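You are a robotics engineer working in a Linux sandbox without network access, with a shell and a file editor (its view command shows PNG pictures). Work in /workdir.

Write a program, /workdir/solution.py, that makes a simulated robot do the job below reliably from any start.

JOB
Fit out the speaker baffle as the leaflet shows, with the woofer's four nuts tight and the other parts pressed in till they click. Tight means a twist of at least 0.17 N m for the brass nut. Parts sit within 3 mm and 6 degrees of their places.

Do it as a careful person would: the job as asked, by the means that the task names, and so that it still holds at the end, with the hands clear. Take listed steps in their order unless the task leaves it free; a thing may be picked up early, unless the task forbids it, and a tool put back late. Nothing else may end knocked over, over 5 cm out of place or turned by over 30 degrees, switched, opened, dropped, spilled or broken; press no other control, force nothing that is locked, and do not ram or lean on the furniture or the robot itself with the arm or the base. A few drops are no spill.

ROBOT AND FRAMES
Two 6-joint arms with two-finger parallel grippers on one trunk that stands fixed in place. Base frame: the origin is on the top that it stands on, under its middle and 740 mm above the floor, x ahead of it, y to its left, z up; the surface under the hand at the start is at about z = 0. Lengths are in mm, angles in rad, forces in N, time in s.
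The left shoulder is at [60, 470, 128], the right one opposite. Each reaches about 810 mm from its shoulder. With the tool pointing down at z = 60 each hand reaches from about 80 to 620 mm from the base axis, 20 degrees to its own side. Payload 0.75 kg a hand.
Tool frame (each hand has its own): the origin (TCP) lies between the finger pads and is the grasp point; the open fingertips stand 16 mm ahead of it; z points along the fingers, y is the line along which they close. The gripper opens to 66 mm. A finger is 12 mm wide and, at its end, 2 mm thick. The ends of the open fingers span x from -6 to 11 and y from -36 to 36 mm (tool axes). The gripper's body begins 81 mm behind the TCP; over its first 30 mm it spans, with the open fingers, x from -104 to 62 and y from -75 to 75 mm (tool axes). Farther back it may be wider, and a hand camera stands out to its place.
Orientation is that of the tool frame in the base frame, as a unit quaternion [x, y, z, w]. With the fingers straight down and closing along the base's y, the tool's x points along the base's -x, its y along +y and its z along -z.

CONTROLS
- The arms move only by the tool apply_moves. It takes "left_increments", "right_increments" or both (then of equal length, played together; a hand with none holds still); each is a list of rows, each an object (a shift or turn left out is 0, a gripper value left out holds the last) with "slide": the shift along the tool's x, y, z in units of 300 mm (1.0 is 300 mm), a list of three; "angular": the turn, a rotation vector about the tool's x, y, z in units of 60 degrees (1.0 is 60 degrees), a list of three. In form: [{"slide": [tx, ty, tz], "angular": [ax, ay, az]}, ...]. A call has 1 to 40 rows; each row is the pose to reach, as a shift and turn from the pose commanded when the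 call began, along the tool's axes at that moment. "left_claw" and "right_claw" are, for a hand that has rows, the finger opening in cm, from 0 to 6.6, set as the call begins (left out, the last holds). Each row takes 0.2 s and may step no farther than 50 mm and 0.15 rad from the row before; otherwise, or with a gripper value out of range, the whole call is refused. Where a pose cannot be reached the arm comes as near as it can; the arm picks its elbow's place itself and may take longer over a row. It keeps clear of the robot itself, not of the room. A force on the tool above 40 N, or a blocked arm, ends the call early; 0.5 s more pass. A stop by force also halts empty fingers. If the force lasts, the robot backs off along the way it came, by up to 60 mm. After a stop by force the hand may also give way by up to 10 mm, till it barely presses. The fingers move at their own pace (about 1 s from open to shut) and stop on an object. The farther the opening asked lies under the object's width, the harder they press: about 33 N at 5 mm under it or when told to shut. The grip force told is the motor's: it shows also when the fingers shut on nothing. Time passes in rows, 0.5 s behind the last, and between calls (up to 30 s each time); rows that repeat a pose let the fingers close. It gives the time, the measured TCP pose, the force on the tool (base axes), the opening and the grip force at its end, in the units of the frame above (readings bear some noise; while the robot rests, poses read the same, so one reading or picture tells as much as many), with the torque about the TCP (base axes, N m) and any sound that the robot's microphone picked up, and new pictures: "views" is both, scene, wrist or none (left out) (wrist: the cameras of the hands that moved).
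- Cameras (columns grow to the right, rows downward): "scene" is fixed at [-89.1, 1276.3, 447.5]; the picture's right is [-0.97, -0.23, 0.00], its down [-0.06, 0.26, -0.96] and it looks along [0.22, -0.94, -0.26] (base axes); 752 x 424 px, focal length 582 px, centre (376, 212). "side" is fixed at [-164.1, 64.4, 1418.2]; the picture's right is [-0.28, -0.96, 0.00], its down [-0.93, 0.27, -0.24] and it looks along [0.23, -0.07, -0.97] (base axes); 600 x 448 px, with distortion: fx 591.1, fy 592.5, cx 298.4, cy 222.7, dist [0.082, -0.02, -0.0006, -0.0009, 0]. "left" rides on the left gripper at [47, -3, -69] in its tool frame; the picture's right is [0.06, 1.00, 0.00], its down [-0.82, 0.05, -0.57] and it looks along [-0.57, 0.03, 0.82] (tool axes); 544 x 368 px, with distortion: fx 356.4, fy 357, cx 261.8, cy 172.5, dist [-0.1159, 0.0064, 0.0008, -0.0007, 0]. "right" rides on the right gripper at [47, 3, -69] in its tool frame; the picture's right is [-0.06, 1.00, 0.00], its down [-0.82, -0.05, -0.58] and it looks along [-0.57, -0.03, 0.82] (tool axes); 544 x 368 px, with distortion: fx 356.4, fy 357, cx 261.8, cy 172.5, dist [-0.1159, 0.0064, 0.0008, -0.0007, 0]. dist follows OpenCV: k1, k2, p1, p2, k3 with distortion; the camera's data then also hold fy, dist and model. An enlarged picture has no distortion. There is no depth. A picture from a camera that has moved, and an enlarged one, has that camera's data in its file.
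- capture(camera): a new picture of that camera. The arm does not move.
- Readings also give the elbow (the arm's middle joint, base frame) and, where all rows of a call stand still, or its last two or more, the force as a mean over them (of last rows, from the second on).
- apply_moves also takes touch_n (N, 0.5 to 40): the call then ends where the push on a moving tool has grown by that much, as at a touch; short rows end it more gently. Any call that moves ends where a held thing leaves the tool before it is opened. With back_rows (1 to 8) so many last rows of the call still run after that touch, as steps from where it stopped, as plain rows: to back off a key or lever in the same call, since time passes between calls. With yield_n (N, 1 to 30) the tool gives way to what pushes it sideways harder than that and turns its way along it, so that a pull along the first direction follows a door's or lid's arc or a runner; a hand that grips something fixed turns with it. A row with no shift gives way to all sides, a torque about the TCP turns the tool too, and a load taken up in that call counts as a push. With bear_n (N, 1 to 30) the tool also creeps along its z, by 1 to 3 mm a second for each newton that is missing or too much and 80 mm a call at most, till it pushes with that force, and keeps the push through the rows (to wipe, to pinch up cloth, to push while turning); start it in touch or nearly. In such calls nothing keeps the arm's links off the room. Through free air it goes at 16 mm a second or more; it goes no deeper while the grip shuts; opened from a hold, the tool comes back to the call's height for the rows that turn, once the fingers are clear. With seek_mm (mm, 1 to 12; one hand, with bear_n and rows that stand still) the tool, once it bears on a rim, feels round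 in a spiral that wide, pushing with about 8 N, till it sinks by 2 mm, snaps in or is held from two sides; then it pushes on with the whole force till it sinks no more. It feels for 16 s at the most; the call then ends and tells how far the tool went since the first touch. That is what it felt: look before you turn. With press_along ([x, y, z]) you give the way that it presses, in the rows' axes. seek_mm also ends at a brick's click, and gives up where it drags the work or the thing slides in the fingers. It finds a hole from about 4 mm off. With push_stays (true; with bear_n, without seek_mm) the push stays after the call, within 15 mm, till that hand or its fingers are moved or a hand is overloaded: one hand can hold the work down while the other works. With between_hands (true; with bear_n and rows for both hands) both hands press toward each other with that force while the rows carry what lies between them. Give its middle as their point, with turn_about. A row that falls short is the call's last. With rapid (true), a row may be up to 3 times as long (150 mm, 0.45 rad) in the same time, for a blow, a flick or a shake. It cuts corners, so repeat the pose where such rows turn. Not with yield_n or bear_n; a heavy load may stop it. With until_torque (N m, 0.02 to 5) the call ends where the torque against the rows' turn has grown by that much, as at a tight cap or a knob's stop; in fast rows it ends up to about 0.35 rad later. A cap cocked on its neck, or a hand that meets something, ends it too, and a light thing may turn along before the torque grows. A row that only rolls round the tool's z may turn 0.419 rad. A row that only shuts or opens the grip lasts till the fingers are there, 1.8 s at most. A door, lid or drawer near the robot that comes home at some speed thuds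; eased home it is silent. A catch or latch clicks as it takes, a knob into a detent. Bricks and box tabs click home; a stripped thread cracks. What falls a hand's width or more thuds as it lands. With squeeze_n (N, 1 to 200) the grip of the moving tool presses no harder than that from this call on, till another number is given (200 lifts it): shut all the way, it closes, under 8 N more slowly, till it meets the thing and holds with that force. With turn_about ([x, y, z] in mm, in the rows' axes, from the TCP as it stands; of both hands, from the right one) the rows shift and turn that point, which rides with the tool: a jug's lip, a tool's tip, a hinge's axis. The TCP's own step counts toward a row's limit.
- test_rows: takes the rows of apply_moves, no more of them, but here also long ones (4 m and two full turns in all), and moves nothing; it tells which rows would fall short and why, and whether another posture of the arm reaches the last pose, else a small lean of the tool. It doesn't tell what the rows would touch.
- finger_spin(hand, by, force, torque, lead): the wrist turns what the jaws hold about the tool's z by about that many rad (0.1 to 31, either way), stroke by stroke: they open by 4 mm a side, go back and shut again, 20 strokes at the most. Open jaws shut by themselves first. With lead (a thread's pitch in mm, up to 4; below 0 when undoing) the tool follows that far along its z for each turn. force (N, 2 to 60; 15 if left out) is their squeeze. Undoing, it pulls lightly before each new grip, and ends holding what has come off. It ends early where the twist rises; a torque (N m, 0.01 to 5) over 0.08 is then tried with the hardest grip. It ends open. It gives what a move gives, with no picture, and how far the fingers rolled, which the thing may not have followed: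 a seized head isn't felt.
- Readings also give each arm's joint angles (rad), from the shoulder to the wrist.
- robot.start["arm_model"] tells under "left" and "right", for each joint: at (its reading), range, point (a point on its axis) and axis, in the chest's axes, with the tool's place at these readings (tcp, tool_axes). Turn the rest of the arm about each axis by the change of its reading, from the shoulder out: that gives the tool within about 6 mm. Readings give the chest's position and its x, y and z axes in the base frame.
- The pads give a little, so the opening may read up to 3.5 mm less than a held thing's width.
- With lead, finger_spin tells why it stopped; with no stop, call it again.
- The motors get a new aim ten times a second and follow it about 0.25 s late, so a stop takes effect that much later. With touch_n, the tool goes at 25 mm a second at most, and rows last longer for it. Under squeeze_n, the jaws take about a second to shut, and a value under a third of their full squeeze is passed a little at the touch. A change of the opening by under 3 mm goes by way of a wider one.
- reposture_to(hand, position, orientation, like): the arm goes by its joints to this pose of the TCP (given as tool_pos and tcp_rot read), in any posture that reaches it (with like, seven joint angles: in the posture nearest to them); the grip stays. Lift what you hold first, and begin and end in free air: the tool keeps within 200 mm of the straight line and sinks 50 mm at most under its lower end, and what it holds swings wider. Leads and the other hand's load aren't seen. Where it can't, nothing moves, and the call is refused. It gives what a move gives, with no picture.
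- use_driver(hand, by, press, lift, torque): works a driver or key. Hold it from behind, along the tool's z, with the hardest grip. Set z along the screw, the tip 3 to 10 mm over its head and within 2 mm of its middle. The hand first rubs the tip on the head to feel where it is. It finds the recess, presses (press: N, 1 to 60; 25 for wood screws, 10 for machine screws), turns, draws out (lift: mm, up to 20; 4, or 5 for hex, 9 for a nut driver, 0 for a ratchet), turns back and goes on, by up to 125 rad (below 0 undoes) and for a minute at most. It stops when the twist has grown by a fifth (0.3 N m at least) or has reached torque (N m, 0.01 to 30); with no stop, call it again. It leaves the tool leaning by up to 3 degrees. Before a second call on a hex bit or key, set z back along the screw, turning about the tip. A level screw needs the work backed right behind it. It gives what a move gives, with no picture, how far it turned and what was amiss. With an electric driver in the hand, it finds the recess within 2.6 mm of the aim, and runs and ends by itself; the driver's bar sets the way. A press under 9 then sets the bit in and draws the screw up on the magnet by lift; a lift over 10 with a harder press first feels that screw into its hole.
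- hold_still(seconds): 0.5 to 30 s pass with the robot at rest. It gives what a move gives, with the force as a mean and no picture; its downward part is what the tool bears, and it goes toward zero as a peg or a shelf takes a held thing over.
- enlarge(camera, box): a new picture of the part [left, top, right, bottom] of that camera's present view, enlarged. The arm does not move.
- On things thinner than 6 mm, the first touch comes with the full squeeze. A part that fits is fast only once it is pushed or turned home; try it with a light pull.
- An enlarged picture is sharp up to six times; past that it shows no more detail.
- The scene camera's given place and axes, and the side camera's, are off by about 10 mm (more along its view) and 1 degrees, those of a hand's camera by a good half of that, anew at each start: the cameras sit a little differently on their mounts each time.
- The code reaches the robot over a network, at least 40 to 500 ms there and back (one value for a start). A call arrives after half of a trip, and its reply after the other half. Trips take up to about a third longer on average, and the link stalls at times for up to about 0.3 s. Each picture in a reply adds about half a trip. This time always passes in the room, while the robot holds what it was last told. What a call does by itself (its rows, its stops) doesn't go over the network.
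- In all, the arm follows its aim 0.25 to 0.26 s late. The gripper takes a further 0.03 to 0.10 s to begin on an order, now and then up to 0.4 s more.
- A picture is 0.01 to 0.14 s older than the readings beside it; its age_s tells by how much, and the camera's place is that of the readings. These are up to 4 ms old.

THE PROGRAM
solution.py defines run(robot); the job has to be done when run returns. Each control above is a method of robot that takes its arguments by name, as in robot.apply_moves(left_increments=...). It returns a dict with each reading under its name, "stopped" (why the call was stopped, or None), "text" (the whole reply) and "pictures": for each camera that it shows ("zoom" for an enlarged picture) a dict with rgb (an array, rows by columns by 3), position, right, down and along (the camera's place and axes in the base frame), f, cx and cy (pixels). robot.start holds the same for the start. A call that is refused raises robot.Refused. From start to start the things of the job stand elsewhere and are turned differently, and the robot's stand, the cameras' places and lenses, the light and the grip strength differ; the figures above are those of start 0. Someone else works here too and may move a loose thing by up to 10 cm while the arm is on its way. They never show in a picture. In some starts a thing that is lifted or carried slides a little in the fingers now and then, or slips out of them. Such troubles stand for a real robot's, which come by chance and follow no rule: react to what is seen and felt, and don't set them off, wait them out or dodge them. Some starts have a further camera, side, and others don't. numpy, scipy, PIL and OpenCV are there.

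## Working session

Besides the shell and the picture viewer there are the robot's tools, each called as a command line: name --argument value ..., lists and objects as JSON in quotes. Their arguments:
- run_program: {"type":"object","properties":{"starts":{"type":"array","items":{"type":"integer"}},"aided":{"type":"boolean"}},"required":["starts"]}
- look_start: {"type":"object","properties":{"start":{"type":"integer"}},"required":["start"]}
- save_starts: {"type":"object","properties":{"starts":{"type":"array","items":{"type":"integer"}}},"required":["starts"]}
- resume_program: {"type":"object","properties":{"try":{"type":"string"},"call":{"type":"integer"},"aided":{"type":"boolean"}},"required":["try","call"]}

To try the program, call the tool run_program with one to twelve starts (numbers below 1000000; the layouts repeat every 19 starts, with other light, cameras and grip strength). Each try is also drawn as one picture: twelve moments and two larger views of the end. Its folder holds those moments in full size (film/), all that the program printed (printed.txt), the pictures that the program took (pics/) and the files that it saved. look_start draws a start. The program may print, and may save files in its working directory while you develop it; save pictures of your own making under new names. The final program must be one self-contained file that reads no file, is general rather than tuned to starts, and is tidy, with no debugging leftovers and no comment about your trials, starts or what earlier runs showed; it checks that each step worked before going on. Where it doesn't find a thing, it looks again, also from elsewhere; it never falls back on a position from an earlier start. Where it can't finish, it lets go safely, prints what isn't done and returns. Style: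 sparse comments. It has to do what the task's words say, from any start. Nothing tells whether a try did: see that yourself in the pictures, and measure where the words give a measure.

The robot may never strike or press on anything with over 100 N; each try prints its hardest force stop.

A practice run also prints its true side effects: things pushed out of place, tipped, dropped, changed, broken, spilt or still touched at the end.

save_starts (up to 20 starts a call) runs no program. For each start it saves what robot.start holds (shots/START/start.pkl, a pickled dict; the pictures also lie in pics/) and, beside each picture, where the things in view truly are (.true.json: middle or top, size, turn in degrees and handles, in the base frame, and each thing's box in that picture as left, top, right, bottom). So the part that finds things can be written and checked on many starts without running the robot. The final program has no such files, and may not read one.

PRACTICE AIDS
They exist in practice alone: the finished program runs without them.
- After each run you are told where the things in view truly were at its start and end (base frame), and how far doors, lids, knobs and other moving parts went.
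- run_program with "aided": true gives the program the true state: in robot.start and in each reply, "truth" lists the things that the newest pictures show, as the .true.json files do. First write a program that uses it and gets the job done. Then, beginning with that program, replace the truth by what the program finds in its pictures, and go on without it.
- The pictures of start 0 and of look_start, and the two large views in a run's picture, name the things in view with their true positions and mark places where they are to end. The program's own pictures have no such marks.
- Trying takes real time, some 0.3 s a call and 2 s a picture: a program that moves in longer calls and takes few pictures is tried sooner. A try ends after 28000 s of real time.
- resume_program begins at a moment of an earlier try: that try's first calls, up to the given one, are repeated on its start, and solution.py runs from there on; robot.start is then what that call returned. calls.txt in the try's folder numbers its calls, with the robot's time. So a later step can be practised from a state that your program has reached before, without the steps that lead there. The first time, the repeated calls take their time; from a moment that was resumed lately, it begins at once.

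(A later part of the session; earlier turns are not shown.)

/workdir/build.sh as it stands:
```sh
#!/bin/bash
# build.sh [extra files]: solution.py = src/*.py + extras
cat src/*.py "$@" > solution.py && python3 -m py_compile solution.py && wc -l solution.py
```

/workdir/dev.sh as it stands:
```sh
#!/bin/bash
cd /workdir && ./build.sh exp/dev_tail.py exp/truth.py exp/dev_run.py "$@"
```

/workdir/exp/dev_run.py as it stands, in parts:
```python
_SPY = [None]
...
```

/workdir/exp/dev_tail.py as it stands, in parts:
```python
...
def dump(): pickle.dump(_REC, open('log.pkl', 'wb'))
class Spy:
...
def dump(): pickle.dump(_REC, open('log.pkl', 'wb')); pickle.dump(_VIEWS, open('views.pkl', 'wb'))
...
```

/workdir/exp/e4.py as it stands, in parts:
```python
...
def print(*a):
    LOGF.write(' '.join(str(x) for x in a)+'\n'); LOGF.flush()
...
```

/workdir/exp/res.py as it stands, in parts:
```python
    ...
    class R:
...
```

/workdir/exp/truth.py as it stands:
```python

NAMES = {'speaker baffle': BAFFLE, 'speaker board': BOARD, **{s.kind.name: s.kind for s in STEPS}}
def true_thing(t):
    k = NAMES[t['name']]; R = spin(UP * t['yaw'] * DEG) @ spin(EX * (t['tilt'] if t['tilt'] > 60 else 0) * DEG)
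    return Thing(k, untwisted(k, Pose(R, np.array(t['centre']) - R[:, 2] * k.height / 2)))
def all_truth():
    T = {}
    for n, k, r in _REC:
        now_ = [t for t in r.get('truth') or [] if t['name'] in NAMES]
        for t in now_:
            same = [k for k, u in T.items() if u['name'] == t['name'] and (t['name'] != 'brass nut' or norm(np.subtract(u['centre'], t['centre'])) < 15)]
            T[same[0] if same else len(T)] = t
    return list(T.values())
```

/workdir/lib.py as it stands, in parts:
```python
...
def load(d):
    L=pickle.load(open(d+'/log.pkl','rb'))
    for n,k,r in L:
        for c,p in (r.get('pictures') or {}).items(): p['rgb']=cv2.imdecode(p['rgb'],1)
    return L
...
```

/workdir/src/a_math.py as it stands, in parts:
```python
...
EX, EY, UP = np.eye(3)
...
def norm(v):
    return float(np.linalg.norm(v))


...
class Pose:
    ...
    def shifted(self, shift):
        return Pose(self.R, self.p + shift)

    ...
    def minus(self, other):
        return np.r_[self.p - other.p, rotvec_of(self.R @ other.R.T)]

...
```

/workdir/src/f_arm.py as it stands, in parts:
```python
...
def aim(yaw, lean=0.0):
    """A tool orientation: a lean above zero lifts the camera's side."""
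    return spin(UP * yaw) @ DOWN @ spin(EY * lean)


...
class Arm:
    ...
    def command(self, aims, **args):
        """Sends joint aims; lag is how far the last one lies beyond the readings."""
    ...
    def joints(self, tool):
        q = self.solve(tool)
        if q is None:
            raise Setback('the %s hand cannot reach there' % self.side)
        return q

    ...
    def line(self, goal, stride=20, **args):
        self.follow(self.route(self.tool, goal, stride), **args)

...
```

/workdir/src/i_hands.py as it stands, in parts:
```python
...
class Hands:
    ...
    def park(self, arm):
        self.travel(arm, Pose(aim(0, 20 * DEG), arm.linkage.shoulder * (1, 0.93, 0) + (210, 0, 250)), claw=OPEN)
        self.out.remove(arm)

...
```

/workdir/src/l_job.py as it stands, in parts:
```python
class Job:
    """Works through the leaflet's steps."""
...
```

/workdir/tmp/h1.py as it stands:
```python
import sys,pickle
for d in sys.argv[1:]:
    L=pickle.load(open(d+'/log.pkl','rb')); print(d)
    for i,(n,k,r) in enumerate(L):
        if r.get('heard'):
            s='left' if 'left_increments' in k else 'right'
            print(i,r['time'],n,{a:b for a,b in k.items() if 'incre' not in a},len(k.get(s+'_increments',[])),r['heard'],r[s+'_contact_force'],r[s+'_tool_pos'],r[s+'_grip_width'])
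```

resume_program --try "012_start20" --call 503 --aided true

```text
start 20: the program ran to its end; ended at 1134 s after 80 calls; force stops 1, the hardest at 40 N; side effects: none; picture: runs/015_start20/film.png
truly, at the start (base frame, mm): speaker baffle middle [315.0, 30.0, 29.0], turned -90.0 degrees; woofer middle [375.0, 295.0, 38.0], turned -86.0 degrees; brass nut middle [477.0, 150.0, 11.0], turned -87.0 degrees; brass nut middle [196.0, 389.0, 10.0], turned -9.0 degrees; brass nut middle [316.0, 465.0, 9.0], turned -83.0 degrees; brass nut middle [288.0, 390.0, 18.0], turned -157.0 degrees; tweeter middle [413.0, -265.0, 25.0], turned -90.0 degrees; port tube middle [393.0, -338.0, 42.0], turned -83.0 degrees; crossover board middle [342.0, -190.0, 22.0], turned -90.0 degrees; large coil middle [342.0, -260.0, 20.0], turned -90.0 degrees; small coil middle [273.0, -368.0, 9.0], turned -168.0 degrees; large capacitor middle [237.0, -440.0, 17.0], turned 165.0 degrees; small capacitor middle [166.0, -366.0, 13.0], turned -60.0 degrees; resistor middle [182.0, -324.0, 6.0], turned -66.0 degrees; speaker board middle [330.0, 30.0, 5.0], turned -90.0 degrees; speaker leaflet middle [599.0, 50.0, 133.0], turned -91.0 degrees
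truly, at the end (base frame, mm): speaker baffle middle [313.0, 33.0, 29.0], turned -90.0 degrees; woofer middle [312.0, 114.0, 62.0], turned -90.0 degrees; brass nut middle [259.0, 167.0, 44.0], turned 38.0 degrees; brass nut middle [196.0, 389.0, 10.0], turned -9.0 degrees; brass nut middle [315.0, 466.0, 9.0], turned -83.0 degrees; brass nut middle [326.0, 447.0, 11.0], turned 91.0 degrees; tweeter middle [301.0, -1.0, 39.0], turned -68.0 degrees; port tube middle [373.0, -9.0, 52.0], turned 58.0 degrees; crossover board middle [313.0, -86.0, 46.0], turned -90.0 degrees; large coil middle [377.0, -86.0, 56.0], turned -78.0 degrees; small coil middle [273.0, -368.0, 9.0], turned -168.0 degrees; large capacitor middle [237.0, -440.0, 17.0], turned 165.0 degrees; small capacitor middle [166.0, -366.0, 13.0], turned -60.0 degrees; resistor middle [182.0, -324.0, 6.0], turned -66.0 degrees; speaker board middle [330.0, 30.0, 5.0], turned -90.0 degrees; speaker leaflet middle [599.0, 50.0, 133.0], turned -91.0 degrees
Traceback (most recent call last):
  File "solution.py", line 1974, in run
    try: experiment(robot); log('END', now())
         ~~~~~~~~~~^^^^^^^
  File "solution.py", line 2001, in experiment
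    F.press(slot, part)
    ~~~~~~~^^^^^^^^^^^^
  File "solution.py", line 1713, in press
    arm.line(tool.shifted(UP * max(height - 3, min(height - 0.5, 0))), bear=force)
    ~~~~~~~~^^^^^^^^^^^^^^^^^^^^^^^^^^^^^^^^^^^^^^^^^^^^^^^^^^^^^^^^^^^^^^^^^^^^^^
  File "solution.py", line 737, in line
    self.follow(self.route(self.tool, goal, stride), **args)
    ~~~~~~~~~~~^^^^^^^^^^^^^^^^^^^^^^^^^^^^^^^^^^^^^^^^^^^^^
  File "solution.py", line 734, in follow
    self.play(steps[i:i + 32], rest if i + 32 >= len(steps) else 0, **args)
    ~~~~~~~~~^^^^^^^^^^^^^^^^^^^^^^^^^^^^^^^^^^^^^^^^^^^^^^^^^^^^^^^^^^^^^^
  File "solution.py", line 708, in play
    raise Setback('the %s hand was stopped' % self.side)
<run_path>.Setback: the right hand was stopped
```

```bash
cd /workdir; grep -v -E "carrier|recognise|candidates|  truth|in hand|before grasp|lowered" runs/015_start20/out.txt | cut -c1-150 | sed -e 's/Mz [-0-9.]* //'; python3 tmp/h1.py runs/015_start20 | cut -c1-120
```

```text
 review [-0.7  0.4  1.2] 0.84 243 T[313, -86, 47] tilt 0 yaw -90 T[313, 33, 29] tilt 0 yaw -90
  fingertips 0 [-0.5 -1.   2.7] F[-0.1 -2.   5.8] w 41.3/0 t 1015 
  fingertips 0 [-0.3  0.1  1.7] F[-0.5 -1.8  6. ] w 40.8/0 t 1016 heard: snap
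large coil right final 2.06 lean 0.00 to [ 0.  63.5 11. ] tilt 0.00 t 1023.90
 gripped 41.30 of 42 [-0.4 -0.8  0.9] F[-0.1  0.4  5.2] w 41.3/28 t 1032 
SETBACK the right hand was stopped 1034.80 stopped in row 8 (right hand): the held thing left the tool;=
 DROPPED large coil [ 376.4 -189.7  100.5]
SETBACK the large coil is not where it was 1064.70 
large coil right final 2.02 lean 0.00 to [ 0.  63.5 11. ] tilt 0.00 t 1080.70
 gripped 41.40 of 42 [-0.4 -0.5  0.4] F[2.6 0.8 9.3] w 41.4/28 t 1090 
 hover [ 0.9 -0.1 20. ] [ 0.   0.3 -0.4] F[-2.4 -2.  -0.9] w 41.4/29 t 1101 
 review [0.3 0.2 0.8] 0.81 267 T[378, -86, 56] tilt 0 yaw -78 T[313, 33, 29] tilt 0 yaw -90
GENTLE [ 0.9  1.3 10.5] F[1.9 1.7 3. ] w 16.3/0 t 1115 
  g 1 [-0.4 -0.7  3.5] F[1.4 0.9 1.6] w 16.3/0 t 1116 
  g 2 [-0.7 -0.6  2.1] F[-1.5 -1.5  1.5] w 16.3/0 t 1116 
  g 3 [-0.8 -0.7  1.9] F[0.3 0.2 1. ] w 16.3/0 t 1117 
  g 4 [-0.9 -0.8  1.6] F[0.4 1.5 2.6] w 16.3/0 t 1118 
  g 5 [-0.6 -1.   1.2] F[0.9 1.9 7.3] w 16.3/0 t 1119 heard: snap
relax F[2.  2.1 6.5] w 16.3/0 t 1120 
up F[-1.2 -0.5 -3.6] w 16.3/0 t 1121 
AGAIN 4
 review [0.3 0.3 0.7] 0.82 263 T[377, -86, 56] tilt 0 yaw -78 T[313, 33, 29] tilt 0 yaw -90
  fingertips 0 [-0.1 -0.1  2.1] F[2.  1.2 2.2] w 16.1/0 t 1127 
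  fingertips 0 [-0.5 -0.5  0.7] F[-1.3 -1.4  7.6] w 16.1/0 t 1128 
  fingertips 3 [-0.5 -0.4  0.8] F[-3.9 -4.5  3.5] w 16.1/0 t 1129 
  fingertips 6 [-0.4 -0.4  0.8] F[-3.3 -4.3  6.6] w 16.1/0 t 1130 
  fingertips 10 [-0.5 -0.4  0.7] F[-2.9 -4.1 14.5] w 16.1/0 t 1131 heard: pop
  fingertips 15 [-0.5 -0.4  0.7] F[-1.4 -1.9 19. ] w 16.1/0 t 1132 
  fingertips 21 [-0.3 -0.4  0.8] F[-4.9 -4.4 20.8] w 16.1/0 t 1133 
Traceback (most recent call last):
  File "solution.py", line 1974, in run
    try: experiment(robot); log('END', now())
         ~~~~~~~~~~^^^^^^^
  File "solution.py", line 2001, in experiment
    F.press(slot, part)
    ~~~~~~~^^^^^^^^^^^^
  File "solution.py", line 1713, in press
    arm.line(tool.shifted(UP * max(height - 3, min(height - 0.5, 0))), bear=force)
    ~~~~~~~~^^^^^^^^^^^^^^^^^^^^^^^^^^^^^^^^^^^^^^^^^^^^^^^^^^^^^^^^^^^^^^^^^^^^^^
  File "solution.py", line 737, in line
    self.follow(self.route(self.tool, goal, stride), **args)
    ~~~~~~~~~~~^^^^^^^^^^^^^^^^^^^^^^^^^^^^^^^^^^^^^^^^^^^^^
  File "solution.py", line 734, in follow
    self.play(steps[i:i + 32], rest if i + 32 >= len(steps) else 0, **args)
    ~~~~~~~~~^^^^^^^^^^^^^^^^^^^^^^^^^^^^^^^^^^^^^^^^^^^^^^^^^^^^^^^^^^^^^^
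  File "solution.py", line 708, in play
    raise Setback('the %s hand was stopped' % self.side)
<run_path>.Setback: the right hand was stopped

runs/015_start20
7 1016.1 apply_moves {} 2 snap [-0.5, -1.8, 6.0] [319.6, -96.7, 62.4] 40.8
66 1118.7 apply_moves {} 1 snap [0.9, 1.9, 7.3] [383.4, -93.6, 84.3] 16.3
77 1131.0 apply_moves {} 2 pop [-2.9, -4.1, 14.5] [383.5, -92.8, 84.2] 16.1
```

```bash
cd /workdir; cat > exp/e10.py <<'E'

def experiment(robot):
    spy = _SPY[0] = Spy(robot)
    job = Job(spy); arm = job.hands.arms[1]; job.hands.park(job.hands.arms[0])
    rng = np.random.default_rng(1); out = []
    for spot in ((380, -95), (240, -90), (320, -290), (280, 30), (400, -330)):
        tool = Pose(aim(0.8), (*spot, 135))
        for name, step, rows, gain in (('a', 2, 1, 0), ('b', 2, 1, 0.5), ('c', 3, 2, 0.5), ('d', 3, 2, 0.8), ('e', 1.5, 1, 0.3)) * 2:
            arm.line(tool.shifted(UP * 45 + rng.normal(size=3) * 8), 25)
            arm.line(tool.shifted(UP * 22), 8)
            way = arm.joints(tool) - arm.joints(tool.shifted(UP * 10))
            lead = np.where(np.abs(way) > 0.004, np.sign(way) * arm.SLACK, np.clip(arm.lag, -arm.SLACK, arm.SLACK))
            level = arm.tool.p[2] - 135; trace_ = []
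            while level > 0:
                h = arm.tool.p[2] - 135
                lead = lead + gain * (arm.joints(tool.shifted(UP * h)) - arm.q)
                arm.command([arm.joints(tool.shifted(UP * (level - step * (i + 1) / rows))) + lead for i in range(rows)])
                level -= step
                trace_.append(np.r_[level, arm.tool.minus(tool)])
            out.append((spot, name, np.array(trace_)))
    pickle.dump(out, open('ramp.pkl', 'wb'))
E
./dev.sh exp/res.py exp/e10.py
```

```text
1998 solution.py
```

run_program --starts '[0,3]' --aided true

```text
start 0: the program ran to its end; ended at 407 s after 431 calls; force stops 0; side effects: none; picture: runs/016_start0/film.png
truly, at the start (base frame, mm): speaker baffle middle [315.0, 80.0, 29.0], turned -90.0 degrees; woofer middle [375.0, 345.0, 38.0], turned -86.0 degrees; brass nut middle [196.0, 457.0, 10.0], turned -167.0 degrees; brass nut middle [141.0, 351.0, 9.0], turned 54.0 degrees; brass nut middle [258.0, 485.0, 9.0], turned -165.0 degrees; brass nut middle [260.0, 382.0, 18.0], turned -78.0 degrees; tweeter middle [121.0, -329.0, 16.0], turned -14.0 degrees; port tube middle [314.0, -362.0, 33.0], turned -6.0 degrees; crossover board middle [342.0, -140.0, 22.0], turned -90.0 degrees; large coil middle [342.0, -210.0, 20.0], turned -90.0 degrees; small coil middle [250.0, -274.0, 18.0], turned -165.0 degrees; large capacitor middle [357.0, -285.0, 26.0], turned 50.0 degrees; small capacitor middle [439.0, -3.0, 22.0], turned 18.0 degrees; resistor middle [136.0, -248.0, 8.0], turned 1.0 degrees; speaker board middle [330.0, 80.0, 5.0], turned -90.0 degrees; speaker leaflet middle [580.0, 50.0, 133.0], turned -93.0 degrees
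truly, at the end (base frame, mm): speaker baffle middle [315.0, 80.0, 29.0], turned -90.0 degrees; woofer middle [375.0, 345.0, 38.0], turned -86.0 degrees; brass nut middle [196.0, 457.0, 10.0], turned -167.0 degrees; brass nut middle [141.0, 351.0, 9.0], turned 54.0 degrees; brass nut middle [258.0, 485.0, 9.0], turned -165.0 degrees; brass nut middle [260.0, 382.0, 18.0], turned -78.0 degrees; tweeter middle [121.0, -329.0, 16.0], turned -14.0 degrees; port tube middle [314.0, -362.0, 33.0], turned -6.0 degrees; crossover board middle [342.0, -140.0, 22.0], turned -90.0 degrees; large coil middle [342.0, -210.0, 20.0], turned -90.0 degrees; small coil middle [250.0, -274.0, 18.0], turned -165.0 degrees; large capacitor middle [357.0, -285.0, 26.0], turned 50.0 degrees; small capacitor middle [439.0, -3.0, 22.0], turned 18.0 degrees; resistor middle [136.0, -248.0, 8.0], turned 1.0 degrees; speaker board middle [330.0, 80.0, 5.0], turned -90.0 degrees; speaker leaflet middle [580.0, 50.0, 133.0], turned -93.0 degrees
Traceback (most recent call last):
  File "solution.py", line 1974, in run
    try: experiment(robot); log('END', now())
         ~~~~~~~~~~^^^^^^^
  File "solution.py", line 1986, in experiment
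    arm.line(tool.shifted(UP * 45 + rng.normal(size=3) * 8), 25)
    ~~~~~~~~^^^^^^^^^^^^^^^^^^^^^^^^^^^^^^^^^^^^^^^^^^^^^^^^^^^^
  File "solution.py", line 737, in line
    self.follow(self.route(self.tool, goal, stride), **args)
                ~~~~~~~~~~^^^^^^^^^^^^^^^^^^^^^^^^^
  File "solution.py", line 725, in route
    return [self.joints(start.nudged(step * i / n)) for i in range(1, n + 1)]
            ~~~~~~~~~~~^^^^^^^^^^^^^^^^^^^^^^^^^^^^
  File "solution.py", line 718, in joints
    raise Setback('the %s hand cannot reach there' % self.side)
<run_path>.Setback: the right hand cannot reach there

start 3: the program ran to its end; ended at 539 s after 430 calls; force stops 0; side effects: none; picture: runs/016_start3/film.png
truly, at the start (base frame, mm): speaker baffle middle [265.0, 180.0, 29.0], turned -90.0 degrees; woofer middle [325.0, 445.0, 38.0], turned -86.0 degrees; brass nut middle [197.0, 478.0, 18.0], turned -2.0 degrees; brass nut middle [65.0, 607.0, 9.0], turned 178.0 degrees; brass nut middle [389.0, 272.0, 18.0], turned -170.0 degrees; brass nut middle [247.0, 555.0, 18.0], turned 121.0 degrees; tweeter middle [363.0, -115.0, 25.0], turned -90.0 degrees; port tube middle [33.0, -198.0, 33.0], turned -129.0 degrees; crossover board middle [292.0, -40.0, 22.0], turned -90.0 degrees; large coil middle [250.0, -314.0, 11.0], turned 149.0 degrees; small coil middle [302.0, -135.0, 18.0], turned -127.0 degrees; large capacitor middle [245.0, -168.0, 26.0], turned -90.0 degrees; small capacitor middle [192.0, -226.0, 13.0], turned -140.0 degrees; resistor middle [303.0, -184.0, 17.0], turned 159.0 degrees; speaker leaflet middle [534.0, 215.0, 133.0], turned -93.0 degrees; speaker board middle [280.0, 180.0, 5.0], turned -90.0 degrees
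truly, at the end (base frame, mm): speaker baffle middle [265.0, 180.0, 29.0], turned -90.0 degrees; woofer middle [325.0, 445.0, 38.0], turned -86.0 degrees; brass nut middle [197.0, 478.0, 18.0], turned -2.0 degrees; brass nut middle [65.0, 607.0, 9.0], turned 178.0 degrees; brass nut middle [389.0, 272.0, 18.0], turned -170.0 degrees; brass nut middle [247.0, 555.0, 18.0], turned 121.0 degrees; tweeter middle [363.0, -115.0, 25.0], turned -90.0 degrees; port tube middle [33.0, -198.0, 33.0], turned -129.0 degrees; crossover board middle [292.0, -40.0, 22.0], turned -90.0 degrees; large coil middle [250.0, -314.0, 11.0], turned 149.0 degrees; small coil middle [302.0, -135.0, 18.0], turned -127.0 degrees; large capacitor middle [245.0, -168.0, 26.0], turned -90.0 degrees; small capacitor middle [192.0, -226.0, 13.0], turned -140.0 degrees; resistor middle [303.0, -184.0, 17.0], turned 159.0 degrees; speaker board middle [280.0, 180.0, 5.0], turned -90.0 degrees; speaker leaflet middle [534.0, 215.0, 133.0], turned -93.0 degrees
Traceback (most recent call last):
  File "solution.py", line 1974, in run
    try: experiment(robot); log('END', now())
         ~~~~~~~~~~^^^^^^^
  File "solution.py", line 1986, in experiment
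    arm.line(tool.shifted(UP * 45 + rng.normal(size=3) * 8), 25)
    ~~~~~~~~^^^^^^^^^^^^^^^^^^^^^^^^^^^^^^^^^^^^^^^^^^^^^^^^^^^^
  File "solution.py", line 737, in line
    self.follow(self.route(self.tool, goal, stride), **args)
                ~~~~~~~~~~^^^^^^^^^^^^^^^^^^^^^^^^^
  File "solution.py", line 725, in route
    return [self.joints(start.nudged(step * i / n)) for i in range(1, n + 1)]
            ~~~~~~~~~~~^^^^^^^^^^^^^^^^^^^^^^^^^^^^
  File "solution.py", line 718, in joints
    raise Setback('the %s hand cannot reach there' % self.side)
<run_path>.Setback: the right hand cannot reach there
```

```bash
cd /workdir; cat > tmp/r1.py <<'E'
import pickle,numpy as np,sys,collections
np.set_printoptions(precision=1,suppress=True,linewidth=170)
for d in sys.argv[1:]:
    O=pickle.load(open(d+'/ramp.pkl','rb')); R=collections.defaultdict(list)
    for spot,name,t in O: R[name].append(t)
    for name,T in R.items():
        late=np.vstack([t[t[:,0]<12] for t in T]); lat=np.hypot(late[:,1],late[:,2]); first=np.array([np.hypot(*t[0,1:3]) for t in T])
        dz=np.concatenate([np.diff(t[:,3]) for t in T])
        print(d[-7:],name,'first %.2f late rms %.2f p90 %.2f max %.2f'%(first.mean(),np.sqrt((lat**2).mean()),np.percentile(lat,90),lat.max()),'zlag %.1f±%.1f'%((late[:,3]-late[:,0]).mean(),(late[:,3]-late[:,0]).std()),'ang %.2f'%(np.linalg.norm(late[:,4:],axis=1).mean()*57),'dz',np.percentile(dz,[2,50,98]))
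for spot,name,t in O[:5]: print(name); print(t[:,1:4].T)
E
python3 tmp/r1.py runs/016_start0 runs/016_start3
```

```text
Traceback (most recent call last):
  File "/workdir/tmp/r1.py", line 4, in <module>
    O=pickle.load(open(d+'/ramp.pkl','rb')); R=collections.defaultdict(list)
                  ~~~~^^^^^^^^^^^^^^^^^^^^
FileNotFoundError: [Errno 2] No such file or directory: 'runs/016_start0/ramp.pkl'
```

```bash
cd /workdir; ls; wc -l src/*.py exp/*.py; cat build.sh dev.sh
```

```text
__pycache__
build.sh
dev.py
dev.sh
exp
lib.py
mont.py
pics
runs
shots
solution.py
src
src_old
start0
tmp
tools_m.py
    91 src/a_math.py
    88 src/b_shape.py
    47 src/c_kin.py
   184 src/d_view.py
   143 src/e_kinds.py
   331 src/f_arm.py
   129 src/g_bench.py
   121 src/h_plan.py
   105 src/i_hands.py
   222 src/j_scout.py
   306 src/k_fit.py
    97 src/l_job.py
    69 exp/base.py
    25 exp/dev_run.py
    30 exp/dev_tail.py
    18 exp/e1.py
    21 exp/e10.py
    19 exp/e2.py
    23 exp/e3.py
    45 exp/e4.py
   125 exp/e5.py
    93 exp/e6.py
    28 exp/e7.py
    51 exp/e8.py
    25 exp/e9.py
    45 exp/res.py
    13 exp/truth.py
  2494 total
#!/bin/bash
# build.sh [extra files]: solution.py = src/*.py + extras
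cat src/*.py "$@" > solution.py && python3 -m py_compile solution.py && wc -l solution.py
#!/bin/bash
cd /workdir && ./build.sh exp/dev_tail.py exp/truth.py exp/dev_run.py "$@"
```

```bash
cd /workdir; cat src/a_math.py src/b_shape.py src/c_kin.py
```

```text
"""Fits out the speaker baffle as its leaflet shows. Lengths are in mm, angles in rad."""
import contextlib
import functools
import itertools
import math
from collections import namedtuple

import cv2
import numpy as np
from scipy import ndimage, optimize
from scipy.spatial.transform import Rotation

cv2.setNumThreads(1)

DEG = math.pi / 180
EX, EY, UP = np.eye(3)


def vec(*values):
    return np.array(values, float)


def norm(v):
    return float(np.linalg.norm(v))


def unit(v):
    return v / max(norm(v), 1e-9)


def wrap(angle, period=2 * math.pi):
    return (angle + period / 2) % period - period / 2


def angle_between(a, b):
    return math.acos(np.clip(unit(a) @ unit(b), -1, 1))


def spin(rotvec):
    return cv2.Rodrigues(np.asarray(rotvec, float))[0]


def rotvec_of(matrix):
    return Rotation.from_matrix(matrix).as_rotvec()


def swing(a, b):
    """The shortest rotation that takes direction a to direction b."""
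    axis = np.cross(a, b)
    if norm(axis) < 1e-9:
        axis = np.cross(a, EX if abs(a[0]) < 0.9 else EY)
    return spin(unit(axis) * angle_between(a, b))


class Pose:
    def __init__(self, R=None, p=(0, 0, 0)):
        self.R = np.eye(3) if R is None else R
        self.p = np.array(p, float)

    def __matmul__(self, other):
        if isinstance(other, Pose):
            return Pose(self.R @ other.R, self.R @ other.p + self.p)
        return np.asarray(other, float) @ self.R.T + self.p

    def inv(self):
        return Pose(self.R.T, -self.R.T @ self.p)

    def shifted(self, shift):
        return Pose(self.R, self.p + shift)

    def nudged(self, step):
        return Pose(spin(step[3:]) @ self.R, self.p + step[:3])

    def minus(self, other):
        return np.r_[self.p - other.p, rotvec_of(self.R @ other.R.T)]

    @property
    def axis(self):
        return self.R[:, 2]

    @property
    def yaw(self):
        return math.atan2(self.R[1, 0] - self.R[0, 1], self.R[0, 0] + self.R[1, 1])

    @property
    def tilt(self):
        return angle_between(self.axis, UP)


def flat(x, y, z, yaw=0.0):
    return Pose(spin(UP * yaw), (x, y, z))


class Shape:
    """A thing's edges and the solids that hide them, in its own frame (z up, foot at z = 0)."""

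    def __init__(self):
        self.points, self.tangents = np.zeros((0, 3)), np.zeros((0, 3))
        self.barrels, self.rods, self.blocks = [], [], []

    def edge(self, points, tangents):
        self.points = np.vstack([self.points, points])
        self.tangents = np.vstack([self.tangents, np.broadcast_to(tangents, np.shape(points))])
        return self

    def line(self, a, b, pitch=3.0):
        a, b = np.array(a, float), np.array(b, float)
        n = max(2, round(norm(b - a) / pitch))
        return self.edge(a + np.outer((np.arange(n) + 0.5) / n, b - a), unit(b - a))

    def ring(self, r, z, at=(0, 0), pitch=3.0):
        a = np.linspace(0, 2 * math.pi, max(8, round(2 * math.pi * r / pitch)), endpoint=False)
        c, s = np.cos(a), np.sin(a)
        return self.edge(np.c_[at[0] + r * c, at[1] + r * s, z + 0 * a], np.c_[-s, c, 0 * a])

    def frame(self, half, z, at=(0, 0), pitch=3.0):
        corners = [(at[0] + i * half[0], at[1] + j * half[1], z) for i, j in ((1, 1), (-1, 1), (-1, -1), (1, -1))]
        for a, b in zip(corners, corners[1:] + corners[:1]):
            self.line(a, b, pitch)
        return self

    def rod(self, r, z0, z1, at=(0, 0), rims=(0, 1), pitch=3.0):
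        self.rods.append((*at, r, z0, z1))
        self.barrels.append((*at, r, z0, z1, pitch))
        for end in rims:
            self.ring(r, (z0, z1)[end], at, pitch)
        return self

    def block(self, half, z0, z1, at=(0, 0), rims=(0, 1), pitch=3.0):
        self.blocks.append((at[0] - half[0], at[1] - half[1], z0, at[0] + half[0], at[1] + half[1], z1))
        for end in rims:
            self.frame(half, (z0, z1)[end], at, pitch)
        if z1 - z0 > 10:
            for i, j in itertools.product((-1, 1), repeat=2):
                x, y = at[0] + i * half[0], at[1] + j * half[1]
                self.line((x, y, z0 + 1), (x, y, z1 - 1), pitch)
        return self

    def outline(self, eye):
        """Edge points and tangents that an eye at this place sees."""
        points, tangents = [self.points], [self.tangents]
        for x, y, r, z0, z1, pitch in self.barrels:
            d = math.hypot(eye[0] - x, eye[1] - y)
            n = int((z1 - z0) / pitch)
            if n and d > r and math.sqrt(d * d - r * r) > 0.2 * abs(eye[2] - z1):
                z = z0 + (np.arange(n) + 0.5) / n * (z1 - z0)
                for side in (-1, 1):
                    a = math.atan2(eye[1] - y, eye[0] - x) + side * math.acos(r / d)
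                    points.append(np.c_[np.full(n, x + r * math.cos(a)), np.full(n, y + r * math.sin(a)), z])
                    tangents.append(np.tile(UP, (n, 1)))
        points, tangents = np.vstack(points), np.vstack(tangents)
        seen = ~self.hides(points, eye, -0.15)
        return points[seen], tangents[seen]

    def hides(self, points, eye, margin):
        """Which points lie behind the solids, grown by the margin."""
        ray = eye - points
        ray = np.where(np.abs(ray) < 1e-6, 1e-6, ray)
        hidden = np.zeros(len(points), bool)
        if self.rods:
            x, y, r, z0, z1 = np.array(self.rods).T[:, :, None]
            dx, dy = points[:, 0] - x, points[:, 1] - y
            a = ray[:, 0] ** 2 + ray[:, 1] ** 2
            mid = -(dx * ray[:, 0] + dy * ray[:, 1]) / a
            half = np.sqrt(np.maximum(mid ** 2 - (dx ** 2 + dy ** 2 - (r + margin) ** 2) / a, 0))
            s0, s1 = (z0 - margin - points[:, 2]) / ray[:, 2], (z1 + margin - points[:, 2]) / ray[:, 2]
            enter = np.maximum(np.maximum(mid - half, np.minimum(s0, s1)), 0)
            hidden |= (enter < np.minimum(np.minimum(mid + half, np.maximum(s0, s1)), 1)).any(0)
        for box in self.blocks:
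            s0, s1 = (np.array(box[:3]) - margin - points) / ray, (np.array(box[3:]) + margin - points) / ray
            hidden |= np.maximum(np.minimum(s0, s1).max(1), 0) < np.minimum(np.maximum(s0, s1).min(1), 1)
        return hidden

    def distance(self, points):
        """Each point's distance from the solids, negative inside."""
        gaps = [np.c_[np.hypot(points[:, 0] - x, points[:, 1] - y) - r, np.maximum(z0 - points[:, 2], points[:, 2] - z1)]
                for x, y, r, z0, z1 in self.rods]
        gaps += [np.maximum(box[:3] - points, points - box[3:]) for box in self.blocks]
        return np.min([np.linalg.norm(np.maximum(g, 0), axis=1) + np.minimum(g.max(1), 0) for g in gaps], axis=0)


class Linkage:
    """One arm's kinematics: waist, shoulder, elbow, forearm roll, wrist pitch, wrist roll."""

    JOINTS = [0, 1, 3, 4, 5, 6]

    def __init__(self, model, chest):
        points = np.array(model['point']) + chest
        self.shoulder = points[1]
        self.upper = norm(points[3] - points[1])
        self.fore = norm(points[5] - points[3])
        self.hand = norm(np.add(model['tcp'], chest) - points[5])
        self.crank = angle_between(points[3] - points[1], UP) * np.sign(model['at'][1] + 0.2) - model['at'][1]
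        mirror = np.sign(model['axis'][0][2])
        self.signs = vec(mirror, 1, 1, mirror, 1, mirror)
        self.limits = np.sort(np.array(model['range'])[self.JOINTS] * self.signs[:, None], axis=1)

    def links(self, q):
        """Elbow, wrist, the joints' axes and the tool's pose."""
        waist = spin(UP * q[0])
        elbow = self.shoulder + waist @ vec(math.sin(q[1] + self.crank), 0, math.cos(q[1] + self.crank)) * self.upper
        fore = waist @ spin(EY * (q[1] + q[2]))
        wrist = elbow + fore[:, 2] * self.fore
        rolled = fore @ spin(UP * q[3])
        R = rolled @ spin(EY * q[4]) @ spin(UP * q[5])
        axes = np.array([UP, waist[:, 1], waist[:, 1], fore[:, 2], rolled[:, 1], R[:, 2]])
        return elbow, wrist, axes, Pose(R, wrist + R[:, 2] * self.hand)

    def forward(self, q):
        return self.links(q)[3]

    def inverse(self, tool, margin=0.0):
        """Joint angles, elbow up, or None where the pose is out of reach."""
        d = tool.p - tool.axis * self.hand - self.shoulder
        span = norm(d)
        if not abs(self.upper - self.fore) < span < self.upper + self.fore:
            return None
        q = np.zeros(6)
        q[0] = math.atan2(d[1], d[0])
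        inner = math.acos((self.upper ** 2 + span ** 2 - self.fore ** 2) / (2 * self.upper * span))
        q[1] = angle_between(d, UP) - inner - self.crank
        q[2] = math.acos((span ** 2 - self.upper ** 2 - self.fore ** 2) / (2 * self.upper * self.fore)) + self.crank
        M = (spin(UP * q[0]) @ spin(EY * (q[1] + q[2]))).T @ tool.R
        q[3:] = math.atan2(M[1, 2], M[0, 2]), math.acos(np.clip(M[2, 2], -1, 1)), math.atan2(M[2, 1], -M[2, 0])
        inside = (q >= self.limits[:, 0] + margin).all() and (q <= self.limits[:, 1] - margin).all()
        return q if inside else None
```

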